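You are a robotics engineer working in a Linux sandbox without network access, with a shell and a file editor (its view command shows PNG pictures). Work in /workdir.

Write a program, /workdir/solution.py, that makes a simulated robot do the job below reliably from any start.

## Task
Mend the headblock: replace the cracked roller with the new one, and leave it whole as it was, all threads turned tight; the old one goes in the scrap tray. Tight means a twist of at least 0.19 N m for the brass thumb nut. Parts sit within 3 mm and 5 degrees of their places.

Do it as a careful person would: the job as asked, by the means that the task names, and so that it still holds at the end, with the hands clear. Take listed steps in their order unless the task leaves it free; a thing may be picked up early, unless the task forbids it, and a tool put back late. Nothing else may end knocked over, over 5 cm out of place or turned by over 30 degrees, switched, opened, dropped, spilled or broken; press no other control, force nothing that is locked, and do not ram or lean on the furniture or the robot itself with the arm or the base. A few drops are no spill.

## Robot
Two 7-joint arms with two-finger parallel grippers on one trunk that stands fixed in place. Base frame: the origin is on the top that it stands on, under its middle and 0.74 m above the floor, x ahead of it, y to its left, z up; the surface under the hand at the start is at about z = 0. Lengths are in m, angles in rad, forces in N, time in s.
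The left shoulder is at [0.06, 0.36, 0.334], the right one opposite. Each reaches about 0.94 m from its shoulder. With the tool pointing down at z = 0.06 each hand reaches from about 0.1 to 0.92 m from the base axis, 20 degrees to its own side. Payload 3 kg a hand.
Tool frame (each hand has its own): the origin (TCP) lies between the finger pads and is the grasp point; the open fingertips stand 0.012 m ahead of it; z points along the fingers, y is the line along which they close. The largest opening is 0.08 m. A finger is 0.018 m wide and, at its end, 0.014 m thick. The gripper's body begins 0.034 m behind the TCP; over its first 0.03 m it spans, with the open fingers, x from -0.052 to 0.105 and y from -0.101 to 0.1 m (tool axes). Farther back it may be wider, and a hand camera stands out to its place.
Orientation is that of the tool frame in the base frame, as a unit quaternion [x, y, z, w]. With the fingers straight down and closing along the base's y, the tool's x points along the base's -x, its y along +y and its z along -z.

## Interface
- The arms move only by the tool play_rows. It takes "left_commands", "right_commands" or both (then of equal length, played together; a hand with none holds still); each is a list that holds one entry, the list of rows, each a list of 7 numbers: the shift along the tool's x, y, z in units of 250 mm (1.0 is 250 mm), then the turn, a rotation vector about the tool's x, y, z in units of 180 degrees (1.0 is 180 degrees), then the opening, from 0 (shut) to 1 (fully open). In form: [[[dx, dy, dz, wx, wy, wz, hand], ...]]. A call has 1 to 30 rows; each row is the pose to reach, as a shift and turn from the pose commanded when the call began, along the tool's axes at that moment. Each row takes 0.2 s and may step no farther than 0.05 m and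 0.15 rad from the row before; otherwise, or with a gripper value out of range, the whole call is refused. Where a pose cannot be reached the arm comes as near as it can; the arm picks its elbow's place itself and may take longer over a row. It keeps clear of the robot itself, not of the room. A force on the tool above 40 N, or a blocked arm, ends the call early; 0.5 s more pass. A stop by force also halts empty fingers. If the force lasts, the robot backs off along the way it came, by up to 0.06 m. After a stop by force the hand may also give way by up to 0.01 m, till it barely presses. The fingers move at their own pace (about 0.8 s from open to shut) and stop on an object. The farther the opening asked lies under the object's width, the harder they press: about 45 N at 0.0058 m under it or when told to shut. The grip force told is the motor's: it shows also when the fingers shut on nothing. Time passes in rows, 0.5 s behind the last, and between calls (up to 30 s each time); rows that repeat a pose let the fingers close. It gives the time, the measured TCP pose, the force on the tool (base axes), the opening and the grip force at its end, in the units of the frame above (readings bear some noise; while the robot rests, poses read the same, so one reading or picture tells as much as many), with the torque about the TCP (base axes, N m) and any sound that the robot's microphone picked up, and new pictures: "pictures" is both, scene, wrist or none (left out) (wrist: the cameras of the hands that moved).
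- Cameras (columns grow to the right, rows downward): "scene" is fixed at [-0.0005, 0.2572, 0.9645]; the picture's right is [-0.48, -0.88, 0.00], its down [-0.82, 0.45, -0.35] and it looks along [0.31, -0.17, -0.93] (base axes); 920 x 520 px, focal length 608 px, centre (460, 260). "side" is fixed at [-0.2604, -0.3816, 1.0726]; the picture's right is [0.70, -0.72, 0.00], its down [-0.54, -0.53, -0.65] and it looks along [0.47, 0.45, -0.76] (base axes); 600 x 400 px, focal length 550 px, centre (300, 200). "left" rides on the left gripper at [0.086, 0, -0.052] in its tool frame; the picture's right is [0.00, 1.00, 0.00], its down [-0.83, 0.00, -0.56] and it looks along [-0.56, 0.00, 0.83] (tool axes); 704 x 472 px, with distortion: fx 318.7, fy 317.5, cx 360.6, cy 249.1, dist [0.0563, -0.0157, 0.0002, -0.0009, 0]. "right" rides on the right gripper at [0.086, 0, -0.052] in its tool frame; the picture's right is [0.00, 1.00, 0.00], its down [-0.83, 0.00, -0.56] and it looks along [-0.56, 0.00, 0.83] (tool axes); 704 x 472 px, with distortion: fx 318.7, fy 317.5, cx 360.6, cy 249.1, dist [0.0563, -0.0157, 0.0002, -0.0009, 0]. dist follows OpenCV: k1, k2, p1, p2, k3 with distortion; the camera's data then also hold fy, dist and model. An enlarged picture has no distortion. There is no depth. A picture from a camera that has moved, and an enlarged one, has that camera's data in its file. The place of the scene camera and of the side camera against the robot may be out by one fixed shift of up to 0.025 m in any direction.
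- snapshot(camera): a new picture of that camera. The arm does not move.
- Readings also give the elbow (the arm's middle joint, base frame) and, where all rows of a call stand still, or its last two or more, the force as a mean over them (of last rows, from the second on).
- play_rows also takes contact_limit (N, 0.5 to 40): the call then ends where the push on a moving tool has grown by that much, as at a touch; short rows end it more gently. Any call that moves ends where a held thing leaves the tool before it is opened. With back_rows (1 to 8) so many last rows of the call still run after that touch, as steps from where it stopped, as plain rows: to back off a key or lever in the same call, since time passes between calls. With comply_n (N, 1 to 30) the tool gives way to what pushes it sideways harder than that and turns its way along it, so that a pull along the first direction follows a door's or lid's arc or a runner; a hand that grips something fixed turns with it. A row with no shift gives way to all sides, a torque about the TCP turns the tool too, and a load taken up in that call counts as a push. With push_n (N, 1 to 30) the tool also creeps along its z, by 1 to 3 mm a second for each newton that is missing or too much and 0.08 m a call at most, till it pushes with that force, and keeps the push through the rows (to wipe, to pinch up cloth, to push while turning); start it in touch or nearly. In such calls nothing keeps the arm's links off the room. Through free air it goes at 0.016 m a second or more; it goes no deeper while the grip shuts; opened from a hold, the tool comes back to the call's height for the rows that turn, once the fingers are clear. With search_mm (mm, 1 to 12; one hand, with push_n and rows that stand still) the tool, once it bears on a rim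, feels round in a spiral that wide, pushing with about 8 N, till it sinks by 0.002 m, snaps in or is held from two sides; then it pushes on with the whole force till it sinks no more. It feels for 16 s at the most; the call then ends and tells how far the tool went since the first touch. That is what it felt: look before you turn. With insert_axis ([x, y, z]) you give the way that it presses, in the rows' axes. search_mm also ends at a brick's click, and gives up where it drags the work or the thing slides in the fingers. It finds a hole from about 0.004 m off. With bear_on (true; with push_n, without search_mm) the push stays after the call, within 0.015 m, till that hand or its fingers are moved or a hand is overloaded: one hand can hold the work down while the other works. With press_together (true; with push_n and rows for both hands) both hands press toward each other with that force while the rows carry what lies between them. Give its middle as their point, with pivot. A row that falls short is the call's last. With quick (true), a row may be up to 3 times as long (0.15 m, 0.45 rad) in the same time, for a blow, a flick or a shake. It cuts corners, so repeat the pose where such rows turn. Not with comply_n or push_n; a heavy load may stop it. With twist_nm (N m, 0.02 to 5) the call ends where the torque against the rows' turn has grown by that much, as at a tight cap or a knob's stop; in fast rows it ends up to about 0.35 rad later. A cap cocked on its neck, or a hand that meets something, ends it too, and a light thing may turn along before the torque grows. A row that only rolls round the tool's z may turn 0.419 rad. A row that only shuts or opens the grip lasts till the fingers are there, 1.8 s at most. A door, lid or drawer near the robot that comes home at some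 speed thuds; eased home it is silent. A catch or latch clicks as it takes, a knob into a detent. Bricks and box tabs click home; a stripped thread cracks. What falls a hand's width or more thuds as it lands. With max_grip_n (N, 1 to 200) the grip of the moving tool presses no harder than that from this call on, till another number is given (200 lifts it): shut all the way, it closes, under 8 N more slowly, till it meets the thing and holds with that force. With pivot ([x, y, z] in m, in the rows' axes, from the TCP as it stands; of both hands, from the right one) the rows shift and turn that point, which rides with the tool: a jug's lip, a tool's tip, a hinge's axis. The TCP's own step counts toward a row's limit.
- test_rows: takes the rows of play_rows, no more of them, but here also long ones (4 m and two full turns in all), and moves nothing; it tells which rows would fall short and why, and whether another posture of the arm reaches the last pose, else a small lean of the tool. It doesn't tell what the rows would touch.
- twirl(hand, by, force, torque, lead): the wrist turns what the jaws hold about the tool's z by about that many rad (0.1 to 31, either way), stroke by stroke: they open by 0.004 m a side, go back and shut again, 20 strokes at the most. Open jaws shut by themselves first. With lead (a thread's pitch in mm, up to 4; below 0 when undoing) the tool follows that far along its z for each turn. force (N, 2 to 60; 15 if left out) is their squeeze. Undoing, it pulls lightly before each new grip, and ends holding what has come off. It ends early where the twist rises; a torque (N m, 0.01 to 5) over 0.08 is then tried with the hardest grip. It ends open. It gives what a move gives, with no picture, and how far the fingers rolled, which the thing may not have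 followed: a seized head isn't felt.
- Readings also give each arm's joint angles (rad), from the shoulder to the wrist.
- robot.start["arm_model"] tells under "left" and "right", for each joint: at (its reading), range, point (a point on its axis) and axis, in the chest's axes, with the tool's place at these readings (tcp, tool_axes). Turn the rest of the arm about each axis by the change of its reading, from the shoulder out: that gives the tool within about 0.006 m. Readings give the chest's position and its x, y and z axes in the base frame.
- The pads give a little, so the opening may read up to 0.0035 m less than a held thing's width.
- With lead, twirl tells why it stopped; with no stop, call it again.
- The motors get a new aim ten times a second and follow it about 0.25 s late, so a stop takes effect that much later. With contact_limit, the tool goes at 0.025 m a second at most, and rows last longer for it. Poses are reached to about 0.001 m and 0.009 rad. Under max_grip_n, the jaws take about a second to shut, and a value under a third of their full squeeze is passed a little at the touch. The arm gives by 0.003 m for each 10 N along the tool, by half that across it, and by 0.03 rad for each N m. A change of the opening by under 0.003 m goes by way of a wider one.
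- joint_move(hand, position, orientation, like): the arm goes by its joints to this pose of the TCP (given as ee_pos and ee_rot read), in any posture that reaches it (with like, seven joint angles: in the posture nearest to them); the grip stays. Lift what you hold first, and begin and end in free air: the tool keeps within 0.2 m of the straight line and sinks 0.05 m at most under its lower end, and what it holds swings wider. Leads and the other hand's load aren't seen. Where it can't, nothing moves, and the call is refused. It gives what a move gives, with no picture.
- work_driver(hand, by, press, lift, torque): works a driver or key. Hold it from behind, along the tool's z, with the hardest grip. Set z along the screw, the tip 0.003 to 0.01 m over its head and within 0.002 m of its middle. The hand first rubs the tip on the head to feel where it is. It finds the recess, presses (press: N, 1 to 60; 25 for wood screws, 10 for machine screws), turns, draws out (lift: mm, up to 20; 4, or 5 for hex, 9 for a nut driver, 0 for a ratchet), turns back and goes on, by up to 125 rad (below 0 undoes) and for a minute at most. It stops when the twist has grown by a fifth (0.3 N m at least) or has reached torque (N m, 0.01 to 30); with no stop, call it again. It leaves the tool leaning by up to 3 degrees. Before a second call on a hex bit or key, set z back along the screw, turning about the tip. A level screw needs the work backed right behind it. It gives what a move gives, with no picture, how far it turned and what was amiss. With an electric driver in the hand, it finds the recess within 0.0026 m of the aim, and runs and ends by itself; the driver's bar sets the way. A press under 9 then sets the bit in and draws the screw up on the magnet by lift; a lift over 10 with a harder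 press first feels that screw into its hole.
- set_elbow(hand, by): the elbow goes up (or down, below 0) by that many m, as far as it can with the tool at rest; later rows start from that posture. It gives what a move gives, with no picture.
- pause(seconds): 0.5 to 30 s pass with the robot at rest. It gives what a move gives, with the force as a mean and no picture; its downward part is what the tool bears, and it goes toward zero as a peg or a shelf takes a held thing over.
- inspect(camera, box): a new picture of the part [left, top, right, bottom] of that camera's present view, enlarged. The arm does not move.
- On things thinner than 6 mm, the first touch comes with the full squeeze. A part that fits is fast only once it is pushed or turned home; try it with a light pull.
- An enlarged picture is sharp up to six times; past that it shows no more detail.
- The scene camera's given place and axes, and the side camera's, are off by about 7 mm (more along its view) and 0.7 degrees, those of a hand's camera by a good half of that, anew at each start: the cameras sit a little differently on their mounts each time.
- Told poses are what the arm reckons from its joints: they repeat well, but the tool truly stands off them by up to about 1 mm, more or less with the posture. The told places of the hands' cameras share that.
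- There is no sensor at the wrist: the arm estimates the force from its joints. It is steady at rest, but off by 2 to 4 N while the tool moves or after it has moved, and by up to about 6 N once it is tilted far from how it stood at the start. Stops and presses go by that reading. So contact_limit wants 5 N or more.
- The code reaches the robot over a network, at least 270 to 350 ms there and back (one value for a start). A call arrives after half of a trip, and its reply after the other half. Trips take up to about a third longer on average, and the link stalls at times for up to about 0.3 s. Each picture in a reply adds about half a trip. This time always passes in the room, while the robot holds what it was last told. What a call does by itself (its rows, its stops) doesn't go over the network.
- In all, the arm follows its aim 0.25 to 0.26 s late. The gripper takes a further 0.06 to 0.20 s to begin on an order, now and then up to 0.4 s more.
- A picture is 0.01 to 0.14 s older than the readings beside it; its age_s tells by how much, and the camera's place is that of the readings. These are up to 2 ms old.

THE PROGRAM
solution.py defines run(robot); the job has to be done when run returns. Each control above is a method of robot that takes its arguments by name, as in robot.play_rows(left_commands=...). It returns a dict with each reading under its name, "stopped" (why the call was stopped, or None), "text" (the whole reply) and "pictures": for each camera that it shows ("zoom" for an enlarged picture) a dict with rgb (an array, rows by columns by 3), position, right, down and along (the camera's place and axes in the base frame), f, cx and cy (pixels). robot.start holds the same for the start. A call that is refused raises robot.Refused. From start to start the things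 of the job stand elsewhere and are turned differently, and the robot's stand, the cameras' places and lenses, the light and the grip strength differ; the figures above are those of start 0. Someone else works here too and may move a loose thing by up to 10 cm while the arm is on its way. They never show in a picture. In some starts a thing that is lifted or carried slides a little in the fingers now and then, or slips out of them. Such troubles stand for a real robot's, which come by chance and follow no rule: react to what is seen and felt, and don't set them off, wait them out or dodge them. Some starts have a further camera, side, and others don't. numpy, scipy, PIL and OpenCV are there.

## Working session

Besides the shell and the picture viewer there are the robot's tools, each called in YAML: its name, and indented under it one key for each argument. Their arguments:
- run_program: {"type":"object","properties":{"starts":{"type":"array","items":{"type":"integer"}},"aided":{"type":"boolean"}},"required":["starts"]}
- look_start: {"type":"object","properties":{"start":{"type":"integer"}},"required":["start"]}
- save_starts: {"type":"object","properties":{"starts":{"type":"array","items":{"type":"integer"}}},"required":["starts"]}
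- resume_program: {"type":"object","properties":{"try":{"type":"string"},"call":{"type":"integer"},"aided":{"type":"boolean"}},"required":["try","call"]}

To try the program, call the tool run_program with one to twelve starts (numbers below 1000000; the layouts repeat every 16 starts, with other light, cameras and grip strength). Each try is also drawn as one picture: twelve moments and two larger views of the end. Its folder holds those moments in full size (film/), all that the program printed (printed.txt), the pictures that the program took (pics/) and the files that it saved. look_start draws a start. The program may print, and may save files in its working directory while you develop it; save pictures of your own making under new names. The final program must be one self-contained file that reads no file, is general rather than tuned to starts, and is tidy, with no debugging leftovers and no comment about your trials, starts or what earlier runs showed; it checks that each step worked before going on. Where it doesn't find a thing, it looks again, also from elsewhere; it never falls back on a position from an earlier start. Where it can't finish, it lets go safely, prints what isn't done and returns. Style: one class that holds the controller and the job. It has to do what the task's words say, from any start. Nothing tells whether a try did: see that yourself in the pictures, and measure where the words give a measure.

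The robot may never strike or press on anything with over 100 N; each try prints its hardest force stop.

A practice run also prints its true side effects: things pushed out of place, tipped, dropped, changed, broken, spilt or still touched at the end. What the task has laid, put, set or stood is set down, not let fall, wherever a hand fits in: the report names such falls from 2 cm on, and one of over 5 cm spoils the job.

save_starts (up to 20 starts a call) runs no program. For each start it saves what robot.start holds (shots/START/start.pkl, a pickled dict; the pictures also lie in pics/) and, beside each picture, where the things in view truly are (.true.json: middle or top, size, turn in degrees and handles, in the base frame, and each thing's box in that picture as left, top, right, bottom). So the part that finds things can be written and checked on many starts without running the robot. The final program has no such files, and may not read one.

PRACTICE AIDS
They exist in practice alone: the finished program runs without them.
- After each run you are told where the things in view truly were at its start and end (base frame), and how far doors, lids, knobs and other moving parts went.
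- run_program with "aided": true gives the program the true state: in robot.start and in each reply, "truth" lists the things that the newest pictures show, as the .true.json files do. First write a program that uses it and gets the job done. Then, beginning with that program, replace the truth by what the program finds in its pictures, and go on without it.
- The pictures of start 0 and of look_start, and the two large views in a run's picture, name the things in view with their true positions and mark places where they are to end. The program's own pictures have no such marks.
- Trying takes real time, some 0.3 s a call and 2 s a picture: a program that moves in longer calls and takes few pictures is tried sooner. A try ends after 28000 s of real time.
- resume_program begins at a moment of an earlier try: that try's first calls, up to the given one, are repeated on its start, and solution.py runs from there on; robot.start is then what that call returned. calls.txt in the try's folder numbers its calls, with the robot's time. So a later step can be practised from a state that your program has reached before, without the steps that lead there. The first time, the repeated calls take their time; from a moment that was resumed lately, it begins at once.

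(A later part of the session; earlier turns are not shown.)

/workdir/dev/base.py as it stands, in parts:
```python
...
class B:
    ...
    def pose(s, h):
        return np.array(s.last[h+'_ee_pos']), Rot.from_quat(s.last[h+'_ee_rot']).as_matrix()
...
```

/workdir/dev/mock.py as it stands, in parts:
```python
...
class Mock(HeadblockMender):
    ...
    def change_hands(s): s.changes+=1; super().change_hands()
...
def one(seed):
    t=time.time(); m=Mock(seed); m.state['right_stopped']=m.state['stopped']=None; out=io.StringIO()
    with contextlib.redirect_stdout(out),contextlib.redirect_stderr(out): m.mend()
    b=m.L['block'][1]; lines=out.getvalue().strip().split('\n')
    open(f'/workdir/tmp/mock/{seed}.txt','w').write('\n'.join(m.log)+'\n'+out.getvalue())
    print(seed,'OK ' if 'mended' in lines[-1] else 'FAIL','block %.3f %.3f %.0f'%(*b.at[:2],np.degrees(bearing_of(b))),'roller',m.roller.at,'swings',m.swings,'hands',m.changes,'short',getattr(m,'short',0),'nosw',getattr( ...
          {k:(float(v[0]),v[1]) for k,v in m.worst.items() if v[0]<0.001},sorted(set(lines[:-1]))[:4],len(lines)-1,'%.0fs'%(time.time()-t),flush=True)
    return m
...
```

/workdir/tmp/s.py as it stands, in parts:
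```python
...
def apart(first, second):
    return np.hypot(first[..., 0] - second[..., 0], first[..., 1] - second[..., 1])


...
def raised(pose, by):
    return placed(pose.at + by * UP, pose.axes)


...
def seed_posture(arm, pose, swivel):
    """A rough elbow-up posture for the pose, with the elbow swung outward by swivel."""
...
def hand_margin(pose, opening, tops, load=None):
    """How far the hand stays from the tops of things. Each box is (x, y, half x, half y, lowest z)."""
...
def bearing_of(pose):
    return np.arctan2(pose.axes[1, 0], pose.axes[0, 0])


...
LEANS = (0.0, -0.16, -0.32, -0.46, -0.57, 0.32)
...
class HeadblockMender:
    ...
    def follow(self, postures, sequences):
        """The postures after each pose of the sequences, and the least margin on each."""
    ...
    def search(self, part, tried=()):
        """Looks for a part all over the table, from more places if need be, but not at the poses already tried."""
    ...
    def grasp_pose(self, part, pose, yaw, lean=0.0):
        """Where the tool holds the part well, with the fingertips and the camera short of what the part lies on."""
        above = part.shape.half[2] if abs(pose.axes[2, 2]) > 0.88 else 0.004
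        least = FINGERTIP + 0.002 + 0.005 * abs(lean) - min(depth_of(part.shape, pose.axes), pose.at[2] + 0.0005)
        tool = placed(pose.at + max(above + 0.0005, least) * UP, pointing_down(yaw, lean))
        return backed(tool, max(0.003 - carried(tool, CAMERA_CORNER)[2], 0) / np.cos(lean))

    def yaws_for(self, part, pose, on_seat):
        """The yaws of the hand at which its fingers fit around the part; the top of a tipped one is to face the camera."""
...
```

```bash
cd /workdir; cp -r dev dev_bak_059; grep -h -c "" runs/059_start*/log.txt | tr '\n' ' '; echo; grep -E "CRASH|REFUSAL|ELBOW|stop None|TROUBLE" runs/059_start*/log.txt | cut -c1-260; echo; for d in runs/059_start*; do echo -n "$d: "; grep -B1 -E " seated nut" $d/log.txt | grep -c . | tr '\n' ' '; python3 - "$d" <<'EOF'
import sys,re
L=[l for l in open(sys.argv[1]+'/log.txt') if ' sight ' not in l]
out=[]
for i,l in enumerate(L):
    if ' seated nut' in l:
        t=[float(re.search(r'twist (\S+)',x).group(1)) for x in L[max(0,i-14):i] if ' turn ' in x and 'twist' in x]
        out.append(t[-3:])
print(out)
EOF
done; cat tmp/mockA.txt | cut -c1-330
```

```text
400 365 352 527 344 384 432 395 363 349 388 531 
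runs/059_start268/log.txt:207.1 TROUBLE the nut slipped out of the fingers
runs/059_start268/log.txt:708.1 stop None [0.254  0.1173 0.0609] [0.2512 0.1219 0.0754] [ 1.9 -2.3  4.2]
runs/059_start271/log.txt:377.3 TROUBLE the nut slipped out of the fingers
runs/059_start271/log.txt:604.0 TROUBLE the cover slipped out of the fingers
runs/059_start271/log.txt:655.3 TROUBLE the cover slipped out of the fingers
runs/059_start271/log.txt:718.8 TROUBLE the cover slipped out of the fingers
runs/059_start273/log.txt:536.9 TROUBLE the new roller slipped out of the fingers
runs/059_start274/log.txt:209.8 TROUBLE the nut slipped out of the fingers
runs/059_start274/log.txt:692.2 TROUBLE the nut slipped out of the fingers
runs/059_start275/log.txt:613.5 TROUBLE the cover slipped out of the fingers
runs/059_start277/log.txt:642.9 stop None [0.2159 0.2004 0.0783] [0.2179 0.2026 0.0836] [-5.2 -7.  12.3]
runs/059_start278/log.txt:557.3 REFUSAL joint_move it found no way there; nothing moved
runs/059_start279/log.txt:806.2 TROUBLE the fingers meet something beside the nut

runs/059_start268: 5 [[0.21, 0.36, 0.45], [0.33, 0.37, 0.39]]
runs/059_start269: 5 [[0.37, 0.29, 0.43], [0.48, 0.36, 0.44]]
runs/059_start270: 5 [[0.42, 0.46, 0.65], [0.29, 0.44, 0.38]]
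runs/059_start271: 5 [[0.39, 0.35, 0.43], [0.29, 0.44, 0.36]]
runs/059_start272: 5 [[0.41, 0.39, 0.51], [0.44, 0.56, 0.49]]
runs/059_start273: 5 [[0.34, 0.41, 0.52], [0.32, 0.34, 0.41]]
runs/059_start274: 5 [[0.42, 0.37, 0.6], [0.4, 0.24, 0.46]]
runs/059_start275: 5 [[0.38, 0.38, 0.47], [0.31, 0.24, 0.55]]
runs/059_start276: 5 [[0.3, 0.39, 0.39], [0.35, 0.39, 0.51]]
runs/059_start277: 5 [[0.25, 0.43, 0.38], [0.44, 0.37, 0.31]]
runs/059_start278: 5 [[0.28, 0.43, 0.46], [0.38, 0.45, 0.56]]
runs/059_start279: 5 [[0.32, 0.38, 0.49], [0.27, 0.31, 0.42]]
200 OK  block 0.301 -0.022 -124 roller [0.231 0.048 0.01 ] swings [6, 6, 6, 6] hands 1 short 0 nosw 1 drawn 0 elb 0 {} [] 0 13s
201 OK  block 0.256 0.148 -106 roller [0.134 0.214 0.01 ] swings [6, 6, 6, 6] hands 0 short 0 nosw 0 drawn 0 elb 0 {} [] 0 12s
202 OK  block 0.164 0.025 -138 roller [0.143 0.212 0.01 ] swings [1, 6, 2, 6] hands 5 short 0 nosw 12 drawn 0 elb 0 {'leaflet': (-0.002, 'do up the first nut'), 'spares': (-0.002, 'put the cover on'), 'tile': (-0.001, 'do up the second nut')} ['do up the second nut: the arm finds no way to the nut.'] 1 20s
203 FAIL block 0.228 0.079 -101 roller [0.35  0.122 0.01 ] swings [6, 6] hands 8 short 0 nosw 0 drawn 0 elb 0 {} ['put the cover on: the arm finds no way to the cover.'] 8 14s
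204 OK  block 0.169 0.094 -126 roller [0.23  0.262 0.01 ] swings [1, 6, 1, 6] hands 0 short 0 nosw 2 drawn 0 elb 0 {} [] 0 13s
205 OK  block 0.233 0.109 -86 roller [0.067 0.215 0.01 ] swings [6, 6, 6, 6] hands 0 short 0 nosw 1 drawn 0 elb 0 {'leaflet': (-0.004, 'take off the cover')} [] 0 13s
206 OK  block 0.240 0.025 -111 roller [0.328 0.215 0.014] swings [5, 6, 6, 6] hands 4 short 0 nosw 0 drawn 0 elb 0 {'leaflet': (0.0, 'do up the second nut'), 'spares': (0.0, 'put the cover on'), 'tile': (-0.005, 'put the cover on'), 'shirt': (0.0, 'put the cover on')} [] 0 13s
207 OK  block 0.264 0.163 -88 roller [0.081 0.205 0.01 ] swings [6, 6, 6, 5] hands 0 short 0 nosw 0 drawn 2 elb 0 {'leaflet': (0.0, 'do up the second nut')} [] 0 16s
208 OK  block 0.255 -0.104 -91 roller [0.023 0.157 0.01 ] swings [6, 6, 6, 6] hands 3 short 2 nosw 4 drawn 0 elb 1 {'leaflet': (-0.002, 'put the new roller on')} [] 0 27s
209 OK  block 0.276 -0.023 -69 roller [0.206 0.106 0.01 ] swings [6, 6, 6, 6] hands 6 short 0 nosw 2 drawn 0 elb 0 {} [] 0 56s
210 OK  block 0.300 0.157 -113 roller [0.256 0.35  0.014] swings [6, 6, 6, 3] hands 1 short 0 nosw 17 drawn 0 elb 0 {} ['do up the second nut: the arm finds no way to the nut.'] 1 37s
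211 OK  block 0.206 0.133 -103 roller [0.384 0.17  0.01 ] swings [5, 3, 5, 6] hands 0 short 0 nosw 0 drawn 1 elb 0 {'shirt2': (-0.001, 'do up the second nut')} [] 0 17s
212 OK  block 0.220 0.073 -69 roller [0.227 0.268 0.01 ] swings [6, 6, 6, 6] hands 2 short 0 nosw 1 drawn 0 elb 0 {'arm': (-0.007, 'take off the second nu'), 'scrap': (-0.006, 'take off the cover'), 'spares': (-0.001, 'do up the second nut'), 'shirt': (-0.004, 'do up the second nut'), 'shirt2': (-0.004, 'do up the first nut')} [
213 OK  block 0.340 0.160 -94 roller [0.27  0.355 0.014] swings [6, 6, 6, 6] hands 0 short 0 nosw 0 drawn 1 elb 0 {'leaflet': (-0.0, 'do up the second nut')} [] 0 15s
214 OK  block 0.202 -0.100 -110 roller [0.188 0.053 0.01 ] swings [1, 6, 1, 6] hands 1 short 0 nosw 0 drawn 0 elb 0 {'tile': (-0.013, 'put the cover on')} [] 0 14s
215 OK  block 0.270 0.066 -75 roller [0.168 0.211 0.01 ] swings [6, 6, 6, 6] hands 2 short 0 nosw 3 drawn 0 elb 0 {'shirt2': (-0.011, 'put the cover on')} ['put the cover on: the arm finds no way there.'] 1 19s
216 OK  block 0.164 -0.031 -64 roller [0.158 0.122 0.01 ] swings [5, 1, 6, 1] hands 6 short 0 nosw 1 drawn 0 elb 0 {'leaflet': (-0.0, 'do up the first nut')} [] 0 16s
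217 OK  block 0.159 0.069 -68 roller [0.282 0.075 0.01 ] swings [6, 6, 5, 5] hands 2 short 3 nosw 0 drawn 0 elb 1 {} [] 0 15s
218 OK  block 0.287 -0.045 -83 roller [0.11  0.103 0.01 ] swings [6, 6, 6, 6] hands 6 short 3 nosw 8 drawn 0 elb 1 {} [] 0 16s
219 OK  block 0.337 -0.049 -75 roller [0.157 0.116 0.01 ] swings [6, 6, 6, 6] hands 3 short 0 nosw 1 drawn 0 elb 0 {} [] 0 16s
220 OK  block 0.245 0.142 -102 roller [0.094 0.17  0.01 ] swings [6, 6, 6, 6] hands 2 short 3 nosw 1 drawn 1 elb 1 {'scrap': (-0.001, 'put the cover on'), 'shirt2': (-0.011, 'do up the first nut')} ['put the cover on: the arm finds no way to the cover.'] 1 19s
221 OK  block 0.213 0.115 -80 roller [0.313 0.209 0.01 ] swings [6, 2, 6, 2] hands 4 short 3 nosw 6 drawn 0 elb 1 {} ['put the cover on: the arm finds no way there.', 'put the cover on: the arm finds no way to the cover.'] 2 24s
222 OK  block 0.259 0.135 -74 roller [0.092 0.133 0.01 ] swings [6, 6, 6, 6] hands 0 short 0 nosw 1 drawn 0 elb 0 {} [] 0 17s
223 OK  block 0.245 -0.007 -112 roller [0.336 0.12  0.01 ] swings [6, 6, 6, 6] hands 4 short 0 nosw 0 drawn 0 elb 0 {} [] 0 15s
224 OK  block 0.222 0.145 -79 roller [0.33  0.342 0.014] swings [6, 1, 6, 1] hands 0 short 0 nosw 0 drawn 0 elb 0 {'spares': (-0.002, 'put the new roller on')} [] 0 16s
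225 OK  block 0.281 0.055 -58 roller [0.174 0.206 0.01 ] swings [6, 6, 6, 6] hands 0 short 3 nosw 0 drawn 0 elb 1 {} [] 0 13s
226 OK  block 0.288 0.111 -65 roller [0.081 0.226 0.01 ] swings [6, 6, 6, 6] hands 0 short 5 nosw 0 drawn 0 elb 2 {} [] 0 15s
227 OK  block 0.264 -0.003 -74 roller [0.098 0.103 0.01 ] swings [6, 6, 6, 6] hands 6 short 2 nosw 1 drawn 0 elb 1 {} [] 0 14s
228 OK  block 0.254 0.025 -115 roller [0.282 0.276 0.014] swings [5, 6, 6, 6] hands 4 short 3 nosw 0 drawn 0 elb 1 {'shirt': (-0.003, 'do up the second nut')} [] 0 13s
229 FAIL block 0.266 0.159 -79 roller [0.071 0.169 0.01 ] swings [6, 6] hands 7 short 0 nosw 1 drawn 0 elb 0 {} ['put the cover on: the arm finds no way to the cover.'] 8 13s
230 OK  block 0.298 0.079 -76 roller [0.08  0.163 0.01 ] swings [6, 6, 6, 6] hands 4 short 0 nosw 3 drawn 0 elb 0 {'shirt2': (-0.002, 'put the cover on')} ['put the cover on: the arm finds no way there.', 'put the cover on: the arm finds no way to the cover.'] 2 19s
231 OK  block 0.236 0.018 -69 roller [0.168 0.193 0.01 ] swings [6, 6, 6, 6] hands 6 short 0 nosw 1 drawn 1 elb 0 {'arm': (-0.008, 'do up the second nut'), 'scrap': (-0.002, 'put the cover on'), 'tile': (-0.003, 'do up the second nut')} [] 0 16s
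232 FAIL block 0.302 0.080 -116 roller [0.203 0.186 0.01 ] swings [6, 6] hands 0 short 100 nosw 0 drawn 0 elb 49 {} ['do up the first nut: the arm finds no way there.', 'do up the first nut: the camera gets no view of the table.'] 8 21s
233 OK  block 0.251 0.106 -108 roller [0.154 0.19  0.01 ] swings [6, 6, 6, 6] hands 0 short 4 nosw 0 drawn 0 elb 2 {} [] 0 13s
234 OK  block 0.159 -0.057 -130 roller [ 0.323 -0.009  0.01 ] swings [1, 6, 1, 6] hands 5 short 2 nosw 18 drawn 0 elb 1 {} ['put the cracked roller in the scrap tray: the arm finds no way to the cracked roller.', 'take off the first nut: the arm finds no way to the nut.'] 4 21s
235 OK  block 0.170 0.032 -131 roller [0.317 0.288 0.014] swings [1, 6, 1, 6] hands 4 short 2 nosw 8 drawn 0 elb 1 {'shirt2': (-0.0, 'put the cover on')} ['take off the first nut: the arm finds no way to the nut.'] 1 16s
236 OK  block 0.224 0.104 -110 roller [0.071 0.15  0.01 ] swings [6, 6, 5, 6] hands 0 short 0 nosw 1 drawn 1 elb 0 {'leaflet': (0.0, 'do up the second nut'), 'scrap': (-0.002, 'do up the second nut')} [] 0 13s
237 OK  block 0.203 0.030 -91 roller [0.098 0.193 0.01 ] swings [6, 6, 6, 6] hands 6 short 0 nosw 7 drawn 0 elb 0 {'leaflet': (0.0, 'do up the second nut'), 'shirt2': (-0.004, 'do up the second nut')} [] 0 14s
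238 OK  block 0.248 -0.002 -132 roller [0.146 0.145 0.01 ] swings [5, 6, 6, 6] hands 6 short 3 nosw 0 drawn 1 elb 1 {'leaflet': (0.0, 'do up the second nut')} [] 0 16s
239 OK  block 0.181 0.058 -55 roller [0.377 0.125 0.01 ] swings [6, 5, 6, 4] hands 2 short 0 nosw 0 drawn 0 elb 0 {'shirt': (-0.008, 'put the cover on')} [] 0 13s
240 OK  block 0.342 0.000 -107 roller [0.203 0.141 0.01 ] swings [6, 6, 6, 6] hands 3 short 0 nosw 0 drawn 1 elb 0 {} [] 0 14s
241 OK  block 0.353 0.107 -117 roller [0.271 0.201 0.01 ] swings [6, 6, 6, 6] hands 0 short 0 nosw 1 drawn 0 elb 0 {'leaflet': (-0.001, 'put the cover on')} [] 0 15s
242 OK  block 0.216 0.119 -107 roller [0.324 0.251 0.01 ] swings [6, 6, 5, 6] hands 0 short 0 nosw 4 drawn 0 elb 0 {'leaflet': (-0.003, 'put the cover on')} [] 0 14s
243 OK  block 0.172 0.054 -82 roller [0.263 0.344 0.014] swings [5, 6, 5, 6] hands 6 short 0 nosw 0 drawn 2 elb 0 {'leaflet': (-0.001, 'put the new roller on'), 'tile': (-0.004, 'do up the first nut'), 'shirt': (-0.001, 'put the new roller on')} [] 0 18s
244 OK  block 0.210 0.134 -135 roller [0.308 0.363 0.014] swings [2, 6, 2, 6] hands 0 short 2 nosw 0 drawn 0 elb 1 {'leaflet': (0.0, 'do up the first nut')} [] 0 16s
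245 OK  block 0.332 0.137 -90 roller [0.111 0.178 0.01 ] swings [6, 6, 6, 6] hands 2 short 8 nosw 0 drawn 3 elb 3 {'leaflet': (-0.017, 'do up the first nut'), 'shirt': (-0.002, 'do up the first nut')} ['do up the first nut: the arm finds no way to the nut.'] 1 16s
246 OK  block 0.225 0.153 -75 roller [0.322 0.324 0.014] swings [6, 1, 6, 1] hands 0 short 0 nosw 1 drawn 0 elb 0 {'spares': (-0.0, 'put the new roller on')} [] 0 15s
247 OK  block 0.318 0.035 -88 roller [0.207 0.111 0.01 ] swings [6, 6, 6, 6] hands 2 short 0 nosw 1 drawn 0 elb 0 {} [] 0 14s
248 OK  block 0.161 -0.122 -112 roller [0.072 0.165 0.01 ] swings [1, 5, 1, 5] hands 3 short 3 nosw 6 drawn 0 elb 1 {} ['put the new roller on: the arm finds no way to the new roller.'] 1 14s
249 OK  block 0.331 0.146 -86 roller [0.174 0.241 0.01 ] swings [6, 6, 6, 6] hands 0 short 0 nosw 0 drawn 0 elb 0 {} [] 0 18s
```

```bash
cd /workdir; grep -v sight runs/059_start271/log.txt | awk '/STEP put the cover on/{f=1} /STEP do up the first/{f=0} f' | grep -v " look " | cut -c1-200 | head -120
```

```text
569.9 STEP put the cover on
585.4 plan 0 margin 0.063 room 0.020 [ 0.4407 -0.2296  0.0136] yaw 90 lean 0.00
593.2 fetch cover q 0.95 [ 0.4406 -0.2296  0.0053] [ 0.2571  0.0445 -0.0981] 
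597.6 lower gap 0.2 off [0.  0.4] [-1.7  2.4 -0.6]
599.3 shut 38 0.0497 38.6 [-2.4  0.8  0.1]
601.3 plan 0 margin 0.144 room 0.059 [0.3099 0.1386 0.12  ] yaw 103 lean 0.00
604.0 stop stopped in row 8 (right hand): the held thing left the tool; the commanded pose is now the measured one [ 0.4378 -0.225   0.2369] [0.3099 0.1386 0.12  ] [-1.1  0.9 -0.4]
604.0 TROUBLE the cover slipped out of the fingers
605.1 STEP put the cover on
618.4 block q 0.63 s 481 [ 0.2122  0.1137 -0.0001] [-0.542  -1.4364 -0.0827] turn 0.40 
618.4 plan 0 margin 0.064 room 0.066 [ 0.4378 -0.2252  0.16  ] yaw 90 lean 0.00
625.1 plan 0 margin 0.064 room 0.032 [ 0.4378 -0.2252  0.16  ] yaw 170 lean 0.00
628.9 plan 0 margin 0.064 room 0.025 [ 0.4378 -0.2252  0.16  ] yaw 10 lean 0.00
634.6 fallen cover [ 0.4409 -0.2294  0.0052] tilt 0 
634.6 plan 0 margin 0.063 room 0.019 [ 0.4409 -0.2294  0.0137] yaw 90 lean 0.00
646.2 fetch cover q 0.96 [ 0.441  -0.2294  0.005 ] [-0.1185  0.0742 -0.3956] 
650.5 lower gap -0.0 off [-0.1 -0.4] [-0.1  1.3  0.4]
652.4 shut 38 0.0497 38.7 [-2.   0.   1.6]
655.3 stop stopped in row 6 (right hand): the held thing left the tool; the commanded pose is now the measured one [ 0.441  -0.2296  0.0419] [ 0.441  -0.2294  0.0415] [-1.4  1.5 -2.2]
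655.3 TROUBLE the cover slipped out of the fingers
656.8 STEP put the cover on
670.4 block q 0.61 s 467 [0.2123 0.1136 0.0001] [ 0.1229 -0.0378  0.0951] turn -0.03 
670.4 plan 0 margin 0.065 room 0.070 [ 0.441  -0.2292  0.16  ] yaw 90 lean 0.00
676.8 plan 0 margin 0.065 room 0.036 [ 0.441  -0.2292  0.16  ] yaw 170 lean 0.00
680.7 plan 0 margin 0.065 room 0.028 [ 0.441  -0.2292  0.16  ] yaw 10 lean 0.00
686.4 fallen cover [ 0.4397 -0.2294  0.0053] tilt 0 
686.4 plan 0 margin 0.062 room 0.020 [ 0.4397 -0.2294  0.0137] yaw 89 lean 0.00
698.3 fetch cover q 0.43 [ 0.4399 -0.2296  0.0049] [ 0.0069 -0.0059 -0.3881] 
698.3 plan 0 margin 0.063 room 0.020 [ 0.4399 -0.2296  0.0138] yaw 89 lean 0.00
700.6 plan 0 margin 0.122 room 0.075 [ 0.5363 -0.238   0.0137] yaw 88 lean 0.00
705.1 fetch cover q 0.93 [ 0.5366 -0.2379  0.0052] [ 0.1243 -0.0074 -0.2591] 
709.4 lower gap -0.2 off [-0.1 -0.1] [-0.6  2.2 -1.3]
711.4 shut 38 0.0497 38.5 [-0.5  3.3 -1.3]
713.4 plan 0 margin 0.144 room 0.059 [0.3095 0.1374 0.12  ] yaw 104 lean 0.00
718.8 stop stopped in row 21 (right hand): the held thing left the tool; the commanded pose is now the measured one [0.3231 0.113  0.3431] [0.3095 0.1374 0.12  ] [-0.1  2.1 -0.4]
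718.8 TROUBLE the cover slipped out of the fingers
719.9 STEP put the cover on
734.0 block q 0.60 s 464 [ 0.2123  0.1138 -0.0001] [-0.0204  0.1439 -0.0597] turn 0.04 
734.0 plan 0 margin 0.157 room 0.073 [0.3231 0.1131 0.16  ] yaw 90 lean 0.00
739.2 plan 0 margin 0.157 room 0.068 [0.3231 0.1131 0.16  ] yaw 170 lean 0.00
742.9 plan 0 margin 0.157 room 0.095 [0.3231 0.1131 0.16  ] yaw 10 lean 0.00
748.8 fallen cover [0.3166 0.1278 0.0052] tilt 0 
748.8 plan 0 margin 0.046 room -0.000 [0.3166 0.1278 0.0144] yaw -78 lean -0.16
766.5 fetch cover q 0.95 [0.317  0.1276 0.0052] [ 0.0898 -0.5124 -0.3138] 
770.8 lower gap 0.0 off [0.  0.2] [-2.4  1.1  0.8]
772.8 shut 38 0.0497 39.0 [-2.3  1.   0.4]
774.9 plan 48 margin 0.084 room 0.026 [ 0.4401 -0.25    0.0187] yaw 180 lean -0.16
781.9 grip cover q 0.81 [ 0.0272  0.1933 -0.069  -0.0217 -0.0006 -0.0126] w 0.0497 
786.5 stop stopped in row 11 (right hand): the force on the tool changed by as much as was asked; the commanded pose now lies on the row's line, as far along as the tool got [ 0.4405 -0.2495  0.0144] 
786.5 lower gap -0.3 off [0.4 0.3] [-0.3  1.3  1.6]
789.0 plan 1 margin 0.059 room 0.021 [ 0.4405 -0.2497  0.0137] yaw -180 lean 0.00
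792.6 fetch cover q 0.86 [ 0.4403 -0.2497  0.005 ] [ 0.029   0.0773 -0.488 ] 
797.2 lower gap 0.4 off [0.1 0.3] [ 0.3  1.2 -1.3]
799.1 shut 38 0.0496 39.1 [ 1.4  0.5 -0.4]
801.2 plan 0 margin 0.026 room 0.038 [0.1152 0.0899 0.12  ] yaw -76 lean 0.00
806.6 grip cover q 0.86 [-0.0123  0.153  -0.4812 -0.0159 -0.0377  0.1164] w 0.0496 
806.6 block q 0.51 s 168 [ 0.2134  0.113  -0.0002] [ 1.1244 -0.741  -0.1855] turn -0.31 
806.6 plan 0 margin 0.026 room 0.009 [0.2133 0.113  0.061 ] yaw -76 lean 0.00
810.5 grip cover q 0.84 [ 0.0094 -0.032   0.107  -0.0039  0.0711  0.0297] w 0.0496 
810.5 block q 0.53 s 174 [ 0.2133  0.113  -0.0001] [-0.072   0.0071 -0.0507] turn 0.01 
816.2 stop stopped in row 14 (right hand): the force on the tool changed by as much as was asked; the commanded pose now lies on the row's line, as far along as the tool got [0.2136 0.1136 0.061 ] [0.
816.2 lower gap -0.1 off [0.4 0.5] [-0.7  0.6 -0.9]
820.9 seated cover q 0.94 [ 0.1955  0.7349 -0.0377] tilt 1.4 
```

```bash
cd /workdir; for s in 232 225 226 233 228; do echo "== $s"; grep -n -B5 -A4 -m1 SHORT tmp/mock/$s.txt | cut -c1-170; done; for s in 203 229; do echo "== $s"; grep -n -A8 "MOVED cover" tmp/mock/$s.txt | cut -c1-170; done; cat tmp/t4.py
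```

```text
== 232
86-408 plan 35 margin 0.043 room 0.002 [0.503 0.356 0.016] yaw 19 lean -0.32
87-413 fetch nut q 1.00 [0.503 0.356 0.007] [0. 0. 0.] 
88-417 lower gap 0.0 off [0. 0.] [0. 0. 0.]
89-419 shut 38 0.025500000000000002 0.1 [0. 0. 0.]
90-421 plan 0 margin 0.080 room 0.022 [0.38 0.31 0.02] yaw 0 lean -0.30
91:423 SHORT [0.503 0.356 0.152]
92-423 ELBOW [ 1.116  1.668 -2.214  0.112  2.01   1.297  0.722] [0.503 0.356 0.116]
93-425 SHORT [0.503 0.356 0.152]
94-425 plan 24 margin 0.105 room 0.009 [0.4  0.37 0.02] yaw 90 lean -0.30
95-427 SHORT [0.503 0.356 0.154]
== 225
113-530 lower gap 0.0 off [0. 0.] [0. 0. 0.]
114-531 shut 38 0.025500000000000002 0.1 [0. 0. 0.]
115-547 regrip 0.025500000000000002 [0.24  0.122 0.073] [0. 0. 0.] 0.0
116-563 regrip 0.025500000000000002 [0.24  0.122 0.073] [0. 0. 0.] 0.0
117-573 swing 4.71238898038469 reach 0.51
118:577 SHORT [0.24  0.122 0.193]
119-577 seated nut q 1.00 [0. 0. 0.] tilt 0.0 
120-577 STEP see that the cracked roller is still in the tray
121-579 SHORT [0.24  0.122 0.176]
122-579 ELBOW [ 1.796  0.226 -0.571  2.346  0.211  0.615  2.077] [0.24  0.122 0.153]
== 226
90-433 lower gap 0.0 off [0. 0.] [0. 0. 0.]
91-434 shut 38 0.025500000000000002 0.1 [0. 0. 0.]
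92-450 regrip 0.025500000000000002 [0.321 0.041 0.073] [0. 0. 0.] 0.0
93-466 regrip 0.025500000000000002 [0.321 0.041 0.073] [0. 0. 0.] 0.0
94-476 swing 4.71238898038469 reach 0.48
95:481 SHORT [0.321 0.041 0.193]
96-481 seated nut q 1.00 [0. 0. 0.] tilt 0.0 
97-481 STEP do up the second nut
98-482 SHORT [0.321 0.041 0.2  ]
99-482 ELBOW [ 1.651  0.062 -0.654  2.464  0.065  0.629  2.073] [0.321 0.041 0.176]
== 233
50-269 lower gap 0.0 off [0. 0.] [0. 0. 0.]
51-270 shut 38 0.031 0.1 [0. 0. 0.]
52-272 plan 19 margin 0.024 room 0.010 [ 0.273 -0.184  0.031] yaw 180 lean 0.20
53-284 lower gap 0.0 off [0. 0.] [0. 0. 0.]
54-287 plan 56 margin 0.031 room 0.038 [ 0.355 -0.184  0.18 ] yaw 180 lean 0.00
55:288 SHORT [ 0.273 -0.184  0.107]
56-288 ELBOW [ 0.255 -0.008  0.178  2.969 -1.596  0.082 -1.121] [ 0.273 -0.184  0.077]
57-290 SHORT [ 0.273 -0.184  0.107]
58-290 plan 65 margin 0.039 room 0.062 [ 0.344 -0.144  0.18 ] yaw -150 lean 0.00
59-294 sight ['SCRAP_TRAY'] | [ 0.275 -0.184  0.   ] c1.00 q1.00 t0
== 228
105-463 lower gap 0.0 off [0. 0.] [0. 0. 0.]
106-464 shut 38 0.025500000000000002 0.1 [0. 0. 0.]
107-480 regrip 0.025500000000000002 [ 0.222 -0.046  0.073] [0. 0. 0.] 0.0
108-496 regrip 0.025500000000000002 [ 0.222 -0.046  0.073] [0. 0. 0.] 0.0
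109-507 swing 4.71238898038469 reach 0.44
110:511 SHORT [ 0.222 -0.046  0.193]
111-511 seated nut q 1.00 [0. 0. 0.] tilt 0.0 
112-511 STEP do up the second nut
113-512 SHORT [ 0.222 -0.046  0.176]
114-512 ELBOW [ 0.153  0.011  1.036  2.608 -0.018  0.528 -3.544] [ 0.222 -0.046  0.153]
== 203
89:411 MOVED cover [ 0.501 -0.289  0.005]
90-411 TROUBLE the arm finds no way to the cover
91-412 STEP put the cover on
92-435 HAND right
93-439 TROUBLE the arm finds no way to the cover
94-440 STEP put the cover on
95-456 HAND left
96-460 TROUBLE the arm finds no way to the cover
97-461 STEP put the cover on
== 229
70:350 MOVED cover [0.121 0.035 0.005]
71-350 TROUBLE the arm finds no way to the cover
72-351 STEP put the cover on
73-369 HAND left
74-373 plan 6 margin 0.034 room 0.219 [0.266 0.159 0.3  ] yaw 11 lean 0.00
75-375 sight ['BLOCK'] | [0.266 0.159 0.   ] c1.00 q1.00 t0 | [0.266 0.159 0.   ] c1.00 q1.00 t0 | [0.266 0.159 0.   ] c1.00 q1.00 t0
76-375 plan 33 margin 0.022 room 0.133 [0.289 0.151 0.215] yaw -19 lean 0.00
77-377 sight ['BLOCK'] | [0.266 0.159 0.   ] c1.00 q1.00 t0 | [0.266 0.159 0.   ] c1.00 q1.00 t0 | [0.266 0.159 0.   ] c1.00 q1.00 t0
78-377 plan 6 margin 0.016 room 0.168 [0.266 0.159 0.24 ] yaw -49 lean 0.00
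import sys; seeds=list(map(int,sys.argv[1:])); __name__='m'
exec(open('dev/mock.py').read())
ims=[cv2.resize(picture(one(s)),None,fx=0.6,fy=0.6,interpolation=cv2.INTER_AREA) for s in seeds]
while len(ims)%3: ims.append(ims[0]*0)
cv2.imwrite('tmp/a.png',np.vstack([np.hstack(ims[i:i+3]) for i in range(0,len(ims),3)]))
```

```bash
cd /workdir; grep -v sight runs/059_start279/log.txt | awk '/STEP do up the first/{f=1} /STEP do up the second/{f=0} f' | grep -v " look " | grep -v -E " (regrip|turn) " | cut -c1-220 | head -70; grep -n "force on the tool" runs/059_start279/log.txt | grep -v "as much as was asked" | cut -c1-260
```

```text
767.9 STEP do up the first nut
781.8 plan 5 margin 0.134 room 0.021 [0.3001 0.1297 0.0151] yaw 164 lean 0.00
789.3 fetch nut q 0.37 [0.3    0.1302 0.0072] [ 0.0838 -0.0264  0.2081] 
789.3 plan 5 margin 0.134 room 0.021 [0.2999 0.1302 0.0145] yaw 164 lean 0.00
791.8 plan 0 margin 0.109 room 0.001 [0.2557 0.0823 0.0156] yaw -39 lean 0.32
801.2 fetch nut q 0.87 [0.255  0.0828 0.0073] [-0.3188  0.2293  0.2625] 
805.0 stop stopped in row 6 (right hand): the force on the tool changed by as much as was asked; the commanded pose now lies on the row's line, as far along as the tool got [0.2553 0.0834 0.0294] [0.255  0.0828 0.0159] [
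805.0 lower gap 13.5 off [0.3 0.6] [-0.4  2.4  1.1]
806.2 stop stopped in row 2 (right hand): the force on the tool changed by as much as was asked; the commanded pose now lies on the row's line, as far along as the tool got [0.2551 0.0834 0.0295] [0.255  0.0828 0.0159] [
806.2 lower gap 13.6 off [0.1 0.6] [-0.8  1.1  1.7]
806.2 TROUBLE the fingers meet something beside the nut
807.8 STEP do up the first nut
819.2 plan 11 margin 0.117 room -0.005 [0.2553 0.0826 0.0145] yaw 164 lean 0.00
825.8 plan 0 margin 0.123 room 0.004 [0.2556 0.0823 0.026 ] yaw 180 lean 0.00
832.8 stop stopped in row 14 (right hand): the force on the tool changed by as much as was asked; the commanded pose now lies on the row's line, as far along as the tool got [0.2556 0.0823 0.0266] [0.2556 0.0823 0.012 ] 
832.8 lower gap 0.6 off [0.  0.1] [1.5 0.2 3.2]
839.1 plan 12 margin 0.122 room -0.005 [0.2736 0.0823 0.0145] yaw -174 lean 0.00
841.3 plan 12 margin 0.127 room -0.005 [0.2894 0.0833 0.0144] yaw -174 lean 0.00
843.7 plan 0 margin 0.133 room 0.006 [0.2892 0.0833 0.0261] yaw 180 lean 0.00
850.4 stop stopped in row 14 (right hand): the force on the tool changed by as much as was asked; the commanded pose now lies on the row's line, as far along as the tool got [0.2892 0.0831 0.0265] [0.2892 0.0833 0.0121] 
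850.4 lower gap 0.4 off [ 0.  -0.2] [0.  0.1 2. ]
853.0 stop stopped in row 9 (right hand): the force on the tool passed its limit at 40 N (the readings are from after the stop); the commanded pose is now the measured one [0.2899 0.0871 0.0266] [0.2893 0.1193 0.0265] [ 
854.7 plan 0 margin 0.143 room 0.004 [0.2892 0.1013 0.0157] yaw -129 lean -0.32
857.9 plan 0 margin 0.098 room -0.001 [0.289  0.087  0.0155] yaw -61 lean 0.32
871.0 fetch nut q 0.86 [0.2892 0.0877 0.0076] [-0.5293  0.0199  0.5873] 
875.3 lower gap 0.4 off [0.4 0.4] [0.6 3.1 0.4]
876.9 shut 38 0.0259 36.7 [0.6 2.4 1.5]
878.9 plan 32 margin 0.033 room 0.017 [ 0.1801 -0.0501  0.0199] yaw 120 lean 0.32
886.2 grip nut q 0.94 [-0.0041 -0.0074 -0.0147 -0.0019  0.2116 -0.0097] w 0.0259 
890.7 stop stopped in row 9 (right hand): the force on the tool changed by as much as was asked; the commanded pose now lies on the row's line, as far along as the tool got [ 0.1802 -0.0499  0.0162] [ 0.1801 -0.0501  0.0
890.7 lower gap 0.3 off [0.2 0.3] [ 0.5 -0.6 -0.7]
893.7 plan 5 margin 0.025 room 0.021 [ 0.1801 -0.0497  0.0148] yaw 119 lean 0.00
897.8 fetch nut q 0.92 [ 0.1805 -0.0497  0.0073] [-0.0831 -0.2361  0.4899] 
902.1 lower gap 0.2 off [0.1 0.3] [0.  1.1 1. ]
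903.7 shut 38 0.026 36.1 [0.4 0.8 0.4]
905.7 plan 9 margin 0.015 room 0.009 [0.1567 0.2295 0.0785] yaw 119 lean 0.00
909.2 grip nut q 0.89 [-0.1215  0.0192  0.1538  0.0062 -0.0214  0.    ] w 0.026 
909.2 stud q 0.41 [ 0.1581  0.2303 -0.0001] [1.1634 0.0935]
913.4 stop stopped in row 9 (right hand): the force on the tool changed by as much as was asked; the commanded pose now lies on the row's line, as far along as the tool got [0.1573 0.2303 0.0793] [0.158  0.2304 0.0747] [
913.4 lower gap 0.6 off [-0.7 -0. ] [-0.1  1.7  0.8]
914.7 plan 10 margin 0.015 room 0.050 [0.1569 0.2302 0.0783] yaw 141 lean 0.00
919.6 fetch nut q 0.87 [0.1579 0.2304 0.0715] [ 0.2801 -0.1048  0.687 ] 
924.1 lower gap -0.6 off [ 0.3 -0.2] [ 0.4  1.4 -1.2]
925.7 shut 38 0.0246 35.4 [ 0.3 -0.1 -0.2]
925.7 proud 6.48690176400242 5.8
927.3 shut 14 0.025 15.7 [0.  0.3 0.7]
1156.8 shut 38 0.0244 35.6 [ 1.5  3.4 -0.2]
1213.7 stop stopped in row 5 (right hand): the torque grew by the amount asked; the commanded pose is now the measured one [0.1575 0.2299 0.0743] [0.1579 0.2304 0.0725] [ 0.6  0.1 -1. ]
1223.2 seated nut q 0.94 [0.0202 0.0667 0.1593] tilt 0.5 
316:853.0 stop stopped in row 9 (right hand): the force on the tool passed its limit at 40 N (the readings are from after the stop); the commanded pose is now the measured one [0.2899 0.0871 0.0266] [0.2893 0.1193 0.0265] [ 1.   0.6 -0.2]
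```

```bash
cd /workdir; MOVE=1 python3 tmp/t4.py 203 229 232 | cut -c1-120
```

```text
203 FAIL block 0.228 0.079 -101 roller [0.35  0.122 0.01 ] swings [6, 6] hands 8 short 0 nosw 0 drawn 0 elb 0 {} ['put t
229 FAIL block 0.266 0.159 -79 roller [0.071 0.169 0.01 ] swings [6, 6] hands 7 short 0 nosw 1 drawn 0 elb 0 {} ['put th
232 FAIL block 0.302 0.080 -116 roller [0.203 0.186 0.01 ] swings [6, 6] hands 0 short 100 nosw 0 drawn 0 elb 49 {} ['do
```

View /workdir/tmp/a.png

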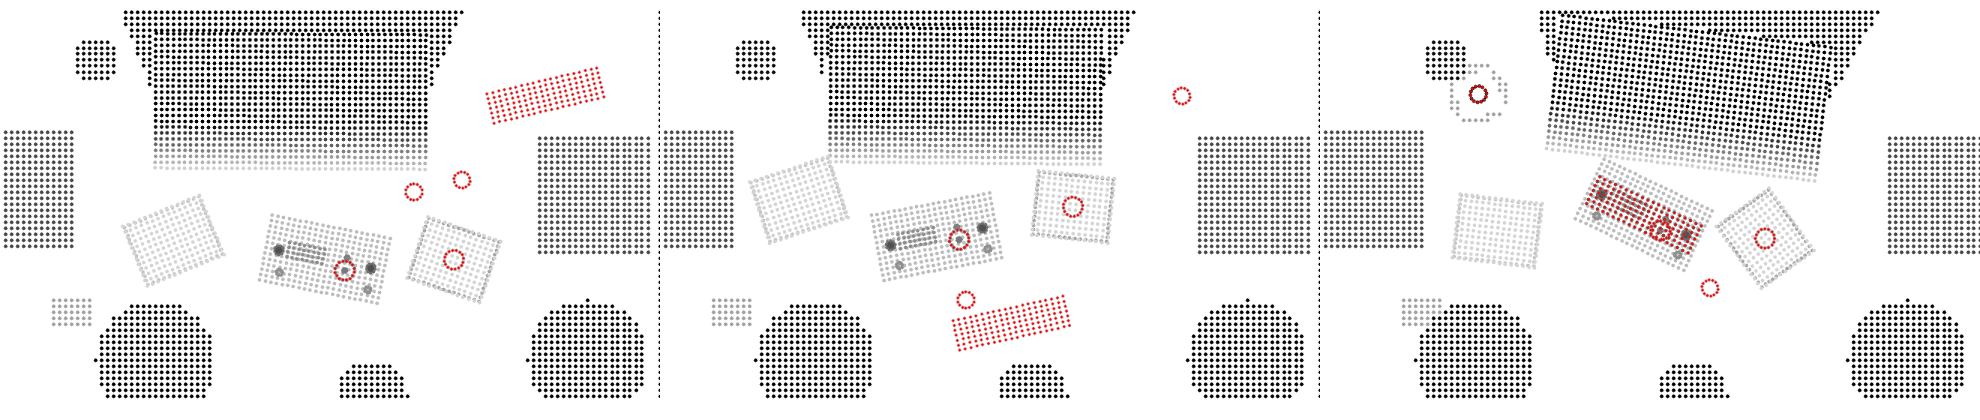

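```bash
cd /workdir; cat > tmp/t5.py <<'EOF'
import sys,os; os.environ['MOVE']='1'; __name__='m'
exec(open('dev/mock.py').read())
m=one(203)
for hand in ('right','left'):
    if m.hand!=hand: m.change_hands()
    part=m.cover; pose=part.pose
    print(hand,pose.at,np.degrees(bearing_of(pose)),m.off)
    tops=m.tops(part)
    for lean in LEANS:
        for yaw in m.yaws_for(part,pose,False):
            g=m.grasp_pose(part,pose,yaw,lean)
            seq=[raised(g,0.12),raised(g,0.03),g]
            vis,mar=m.follow(np.array([seed_posture(m.arm,seq[0],s) for s in (-0.4,0,.4,.8,1.4)]),[seq]*5)
            print('%.2f %.0f'%(lean,np.degrees(yaw)),'%.3f'%apart(g.at,pose.at),mar,['%.3f'%hand_margin(p,0.06,tops) for p in seq])
print(tops[apart(tops,pose.at)<0.14])
EOF
python3 tmp/t5.py | cut -c1-150 | head -60
```

```text
203 FAIL block 0.228 0.079 -101 roller [0.35  0.122 0.01 ] swings [6, 6] hands 8 short 0 nosw 0 drawn 0 elb 0 {} ['put the cover on: the arm finds no 
right [ 0.501 -0.289  0.005] -76.70757809810667 (np.float64(0.0), np.float64(0.0))
0.00 -77 0.000 [ 0.091  0.091  0.033  0.    -0.052] ['0.054', '0.003', '-0.027']
0.00 103 0.000 [0.092 0.091 0.092 0.093 0.101] ['0.054', '0.003', '-0.027']
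-0.16 -77 0.000 [ 0.071  0.029 -0.053 -0.064 -0.069] ['0.054', '-0.001', '-0.029']
-0.16 103 0.000 [0.096 0.095 0.094 0.094 0.101] ['0.055', '-0.004', '-0.026']
-0.32 -77 0.000 [ 0.022  0.    -0.064 -0.09  -0.103] ['0.054', '-0.004', '-0.030']
-0.32 103 0.000 [0.104 0.102 0.101 0.098 0.105] ['0.055', '-0.011', '-0.025']
-0.46 -77 0.000 [-0.057 -0.089 -0.103 -0.113 -0.145] ['0.044', '-0.005', '-0.030']
-0.46 103 0.000 [0.111 0.11  0.107 0.102 0.108] ['0.055', '-0.015', '-0.025']
-0.57 -77 0.006 [-0.057 -0.117 -0.13  -0.149 -0.185] ['0.028', '-0.004', '-0.019']
-0.57 103 0.006 [0.118 0.117 0.114 0.108 0.113] ['0.055', '-0.013', '-0.020']
0.32 -77 0.000 [0.104 0.102 0.1   0.098 0.042] ['0.055', '-0.011', '-0.025']
0.32 103 0.000 [0.095 0.097 0.099 0.101 0.105] ['0.054', '-0.004', '-0.030']
left [ 0.501 -0.289  0.005] -76.70757809810667 (np.float64(0.0), np.float64(0.0))
0.00 -77 0.000 [0.086 0.093 0.088 0.075 0.059] ['0.054', '0.003', '-0.027']
0.00 103 0.000 [0.006 0.028 0.051 0.069 0.059] ['0.054', '0.003', '-0.027']
-0.16 -77 0.000 [0.076 0.117 0.112 0.095 0.072] ['0.054', '-0.001', '-0.029']
-0.16 103 0.000 [-0.074 -0.071 -0.07  -0.07  -0.071] ['0.055', '-0.004', '-0.026']
-0.32 -77 0.000 [0.076 0.123 0.121 0.102 0.076] ['0.054', '-0.004', '-0.030']
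-0.32 103 0.000 [-0.099 -0.099 -0.099 -0.098 -0.103] ['0.055', '-0.011', '-0.025']
-0.46 -77 0.000 [0.082 0.132 0.123 0.103 0.075] ['0.044', '-0.005', '-0.030']
-0.46 103 0.000 [-0.126 -0.126 -0.126 -0.126 -0.13 ] ['0.055', '-0.015', '-0.025']
-0.57 -77 0.006 [0.092 0.137 0.128 0.109 0.079] ['0.028', '-0.004', '-0.019']
-0.57 103 0.006 [-0.153 -0.153 -0.153 -0.152 -0.156] ['0.055', '-0.013', '-0.020']
0.32 -77 0.000 [-0.099 -0.099 -0.099 -0.099 -0.104] ['0.055', '-0.011', '-0.025']
0.32 103 0.000 [-0.053  0.     0.05   0.088  0.076] ['0.054', '-0.004', '-0.030']
[[ 0.37  -0.33   0.075]
 [ 0.37  -0.32   0.075]
 [ 0.37  -0.31   0.075]
 [ 0.37  -0.3    0.075]
 [ 0.37  -0.29   0.075]
 [ 0.37  -0.28   0.075]
 [ 0.38  -0.35   0.075]
 [ 0.38  -0.34   0.075]
 [ 0.38  -0.33   0.075]
 [ 0.38  -0.32   0.075]
 [ 0.38  -0.31   0.075]
 [ 0.38  -0.3    0.075]
 [ 0.38  -0.29   0.075]
 [ 0.38  -0.28   0.075]
 [ 0.39  -0.37   0.075]
 [ 0.39  -0.36   0.075]
 [ 0.39  -0.35   0.075]
 [ 0.39  -0.34   0.075]
 [ 0.39  -0.33   0.075]
 [ 0.39  -0.32   0.075]
 [ 0.39  -0.31   0.075]
 [ 0.39  -0.3    0.075]
 [ 0.39  -0.29   0.075]
 [ 0.39  -0.28   0.075]
 [ 0.4   -0.38   0.075]
 [ 0.4   -0.37   0.075]
 [ 0.4   -0.36   0.075]
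 [ 0.4   -0.35   0.075]
 [ 0.4   -0.34   0.075]
 [ 0.4   -0.33   0.075]
 [ 0.4   -0.32   0.075]
 [ 0.4   -0.31   0.075]
 [ 0.4   -0.3    0.075]
```

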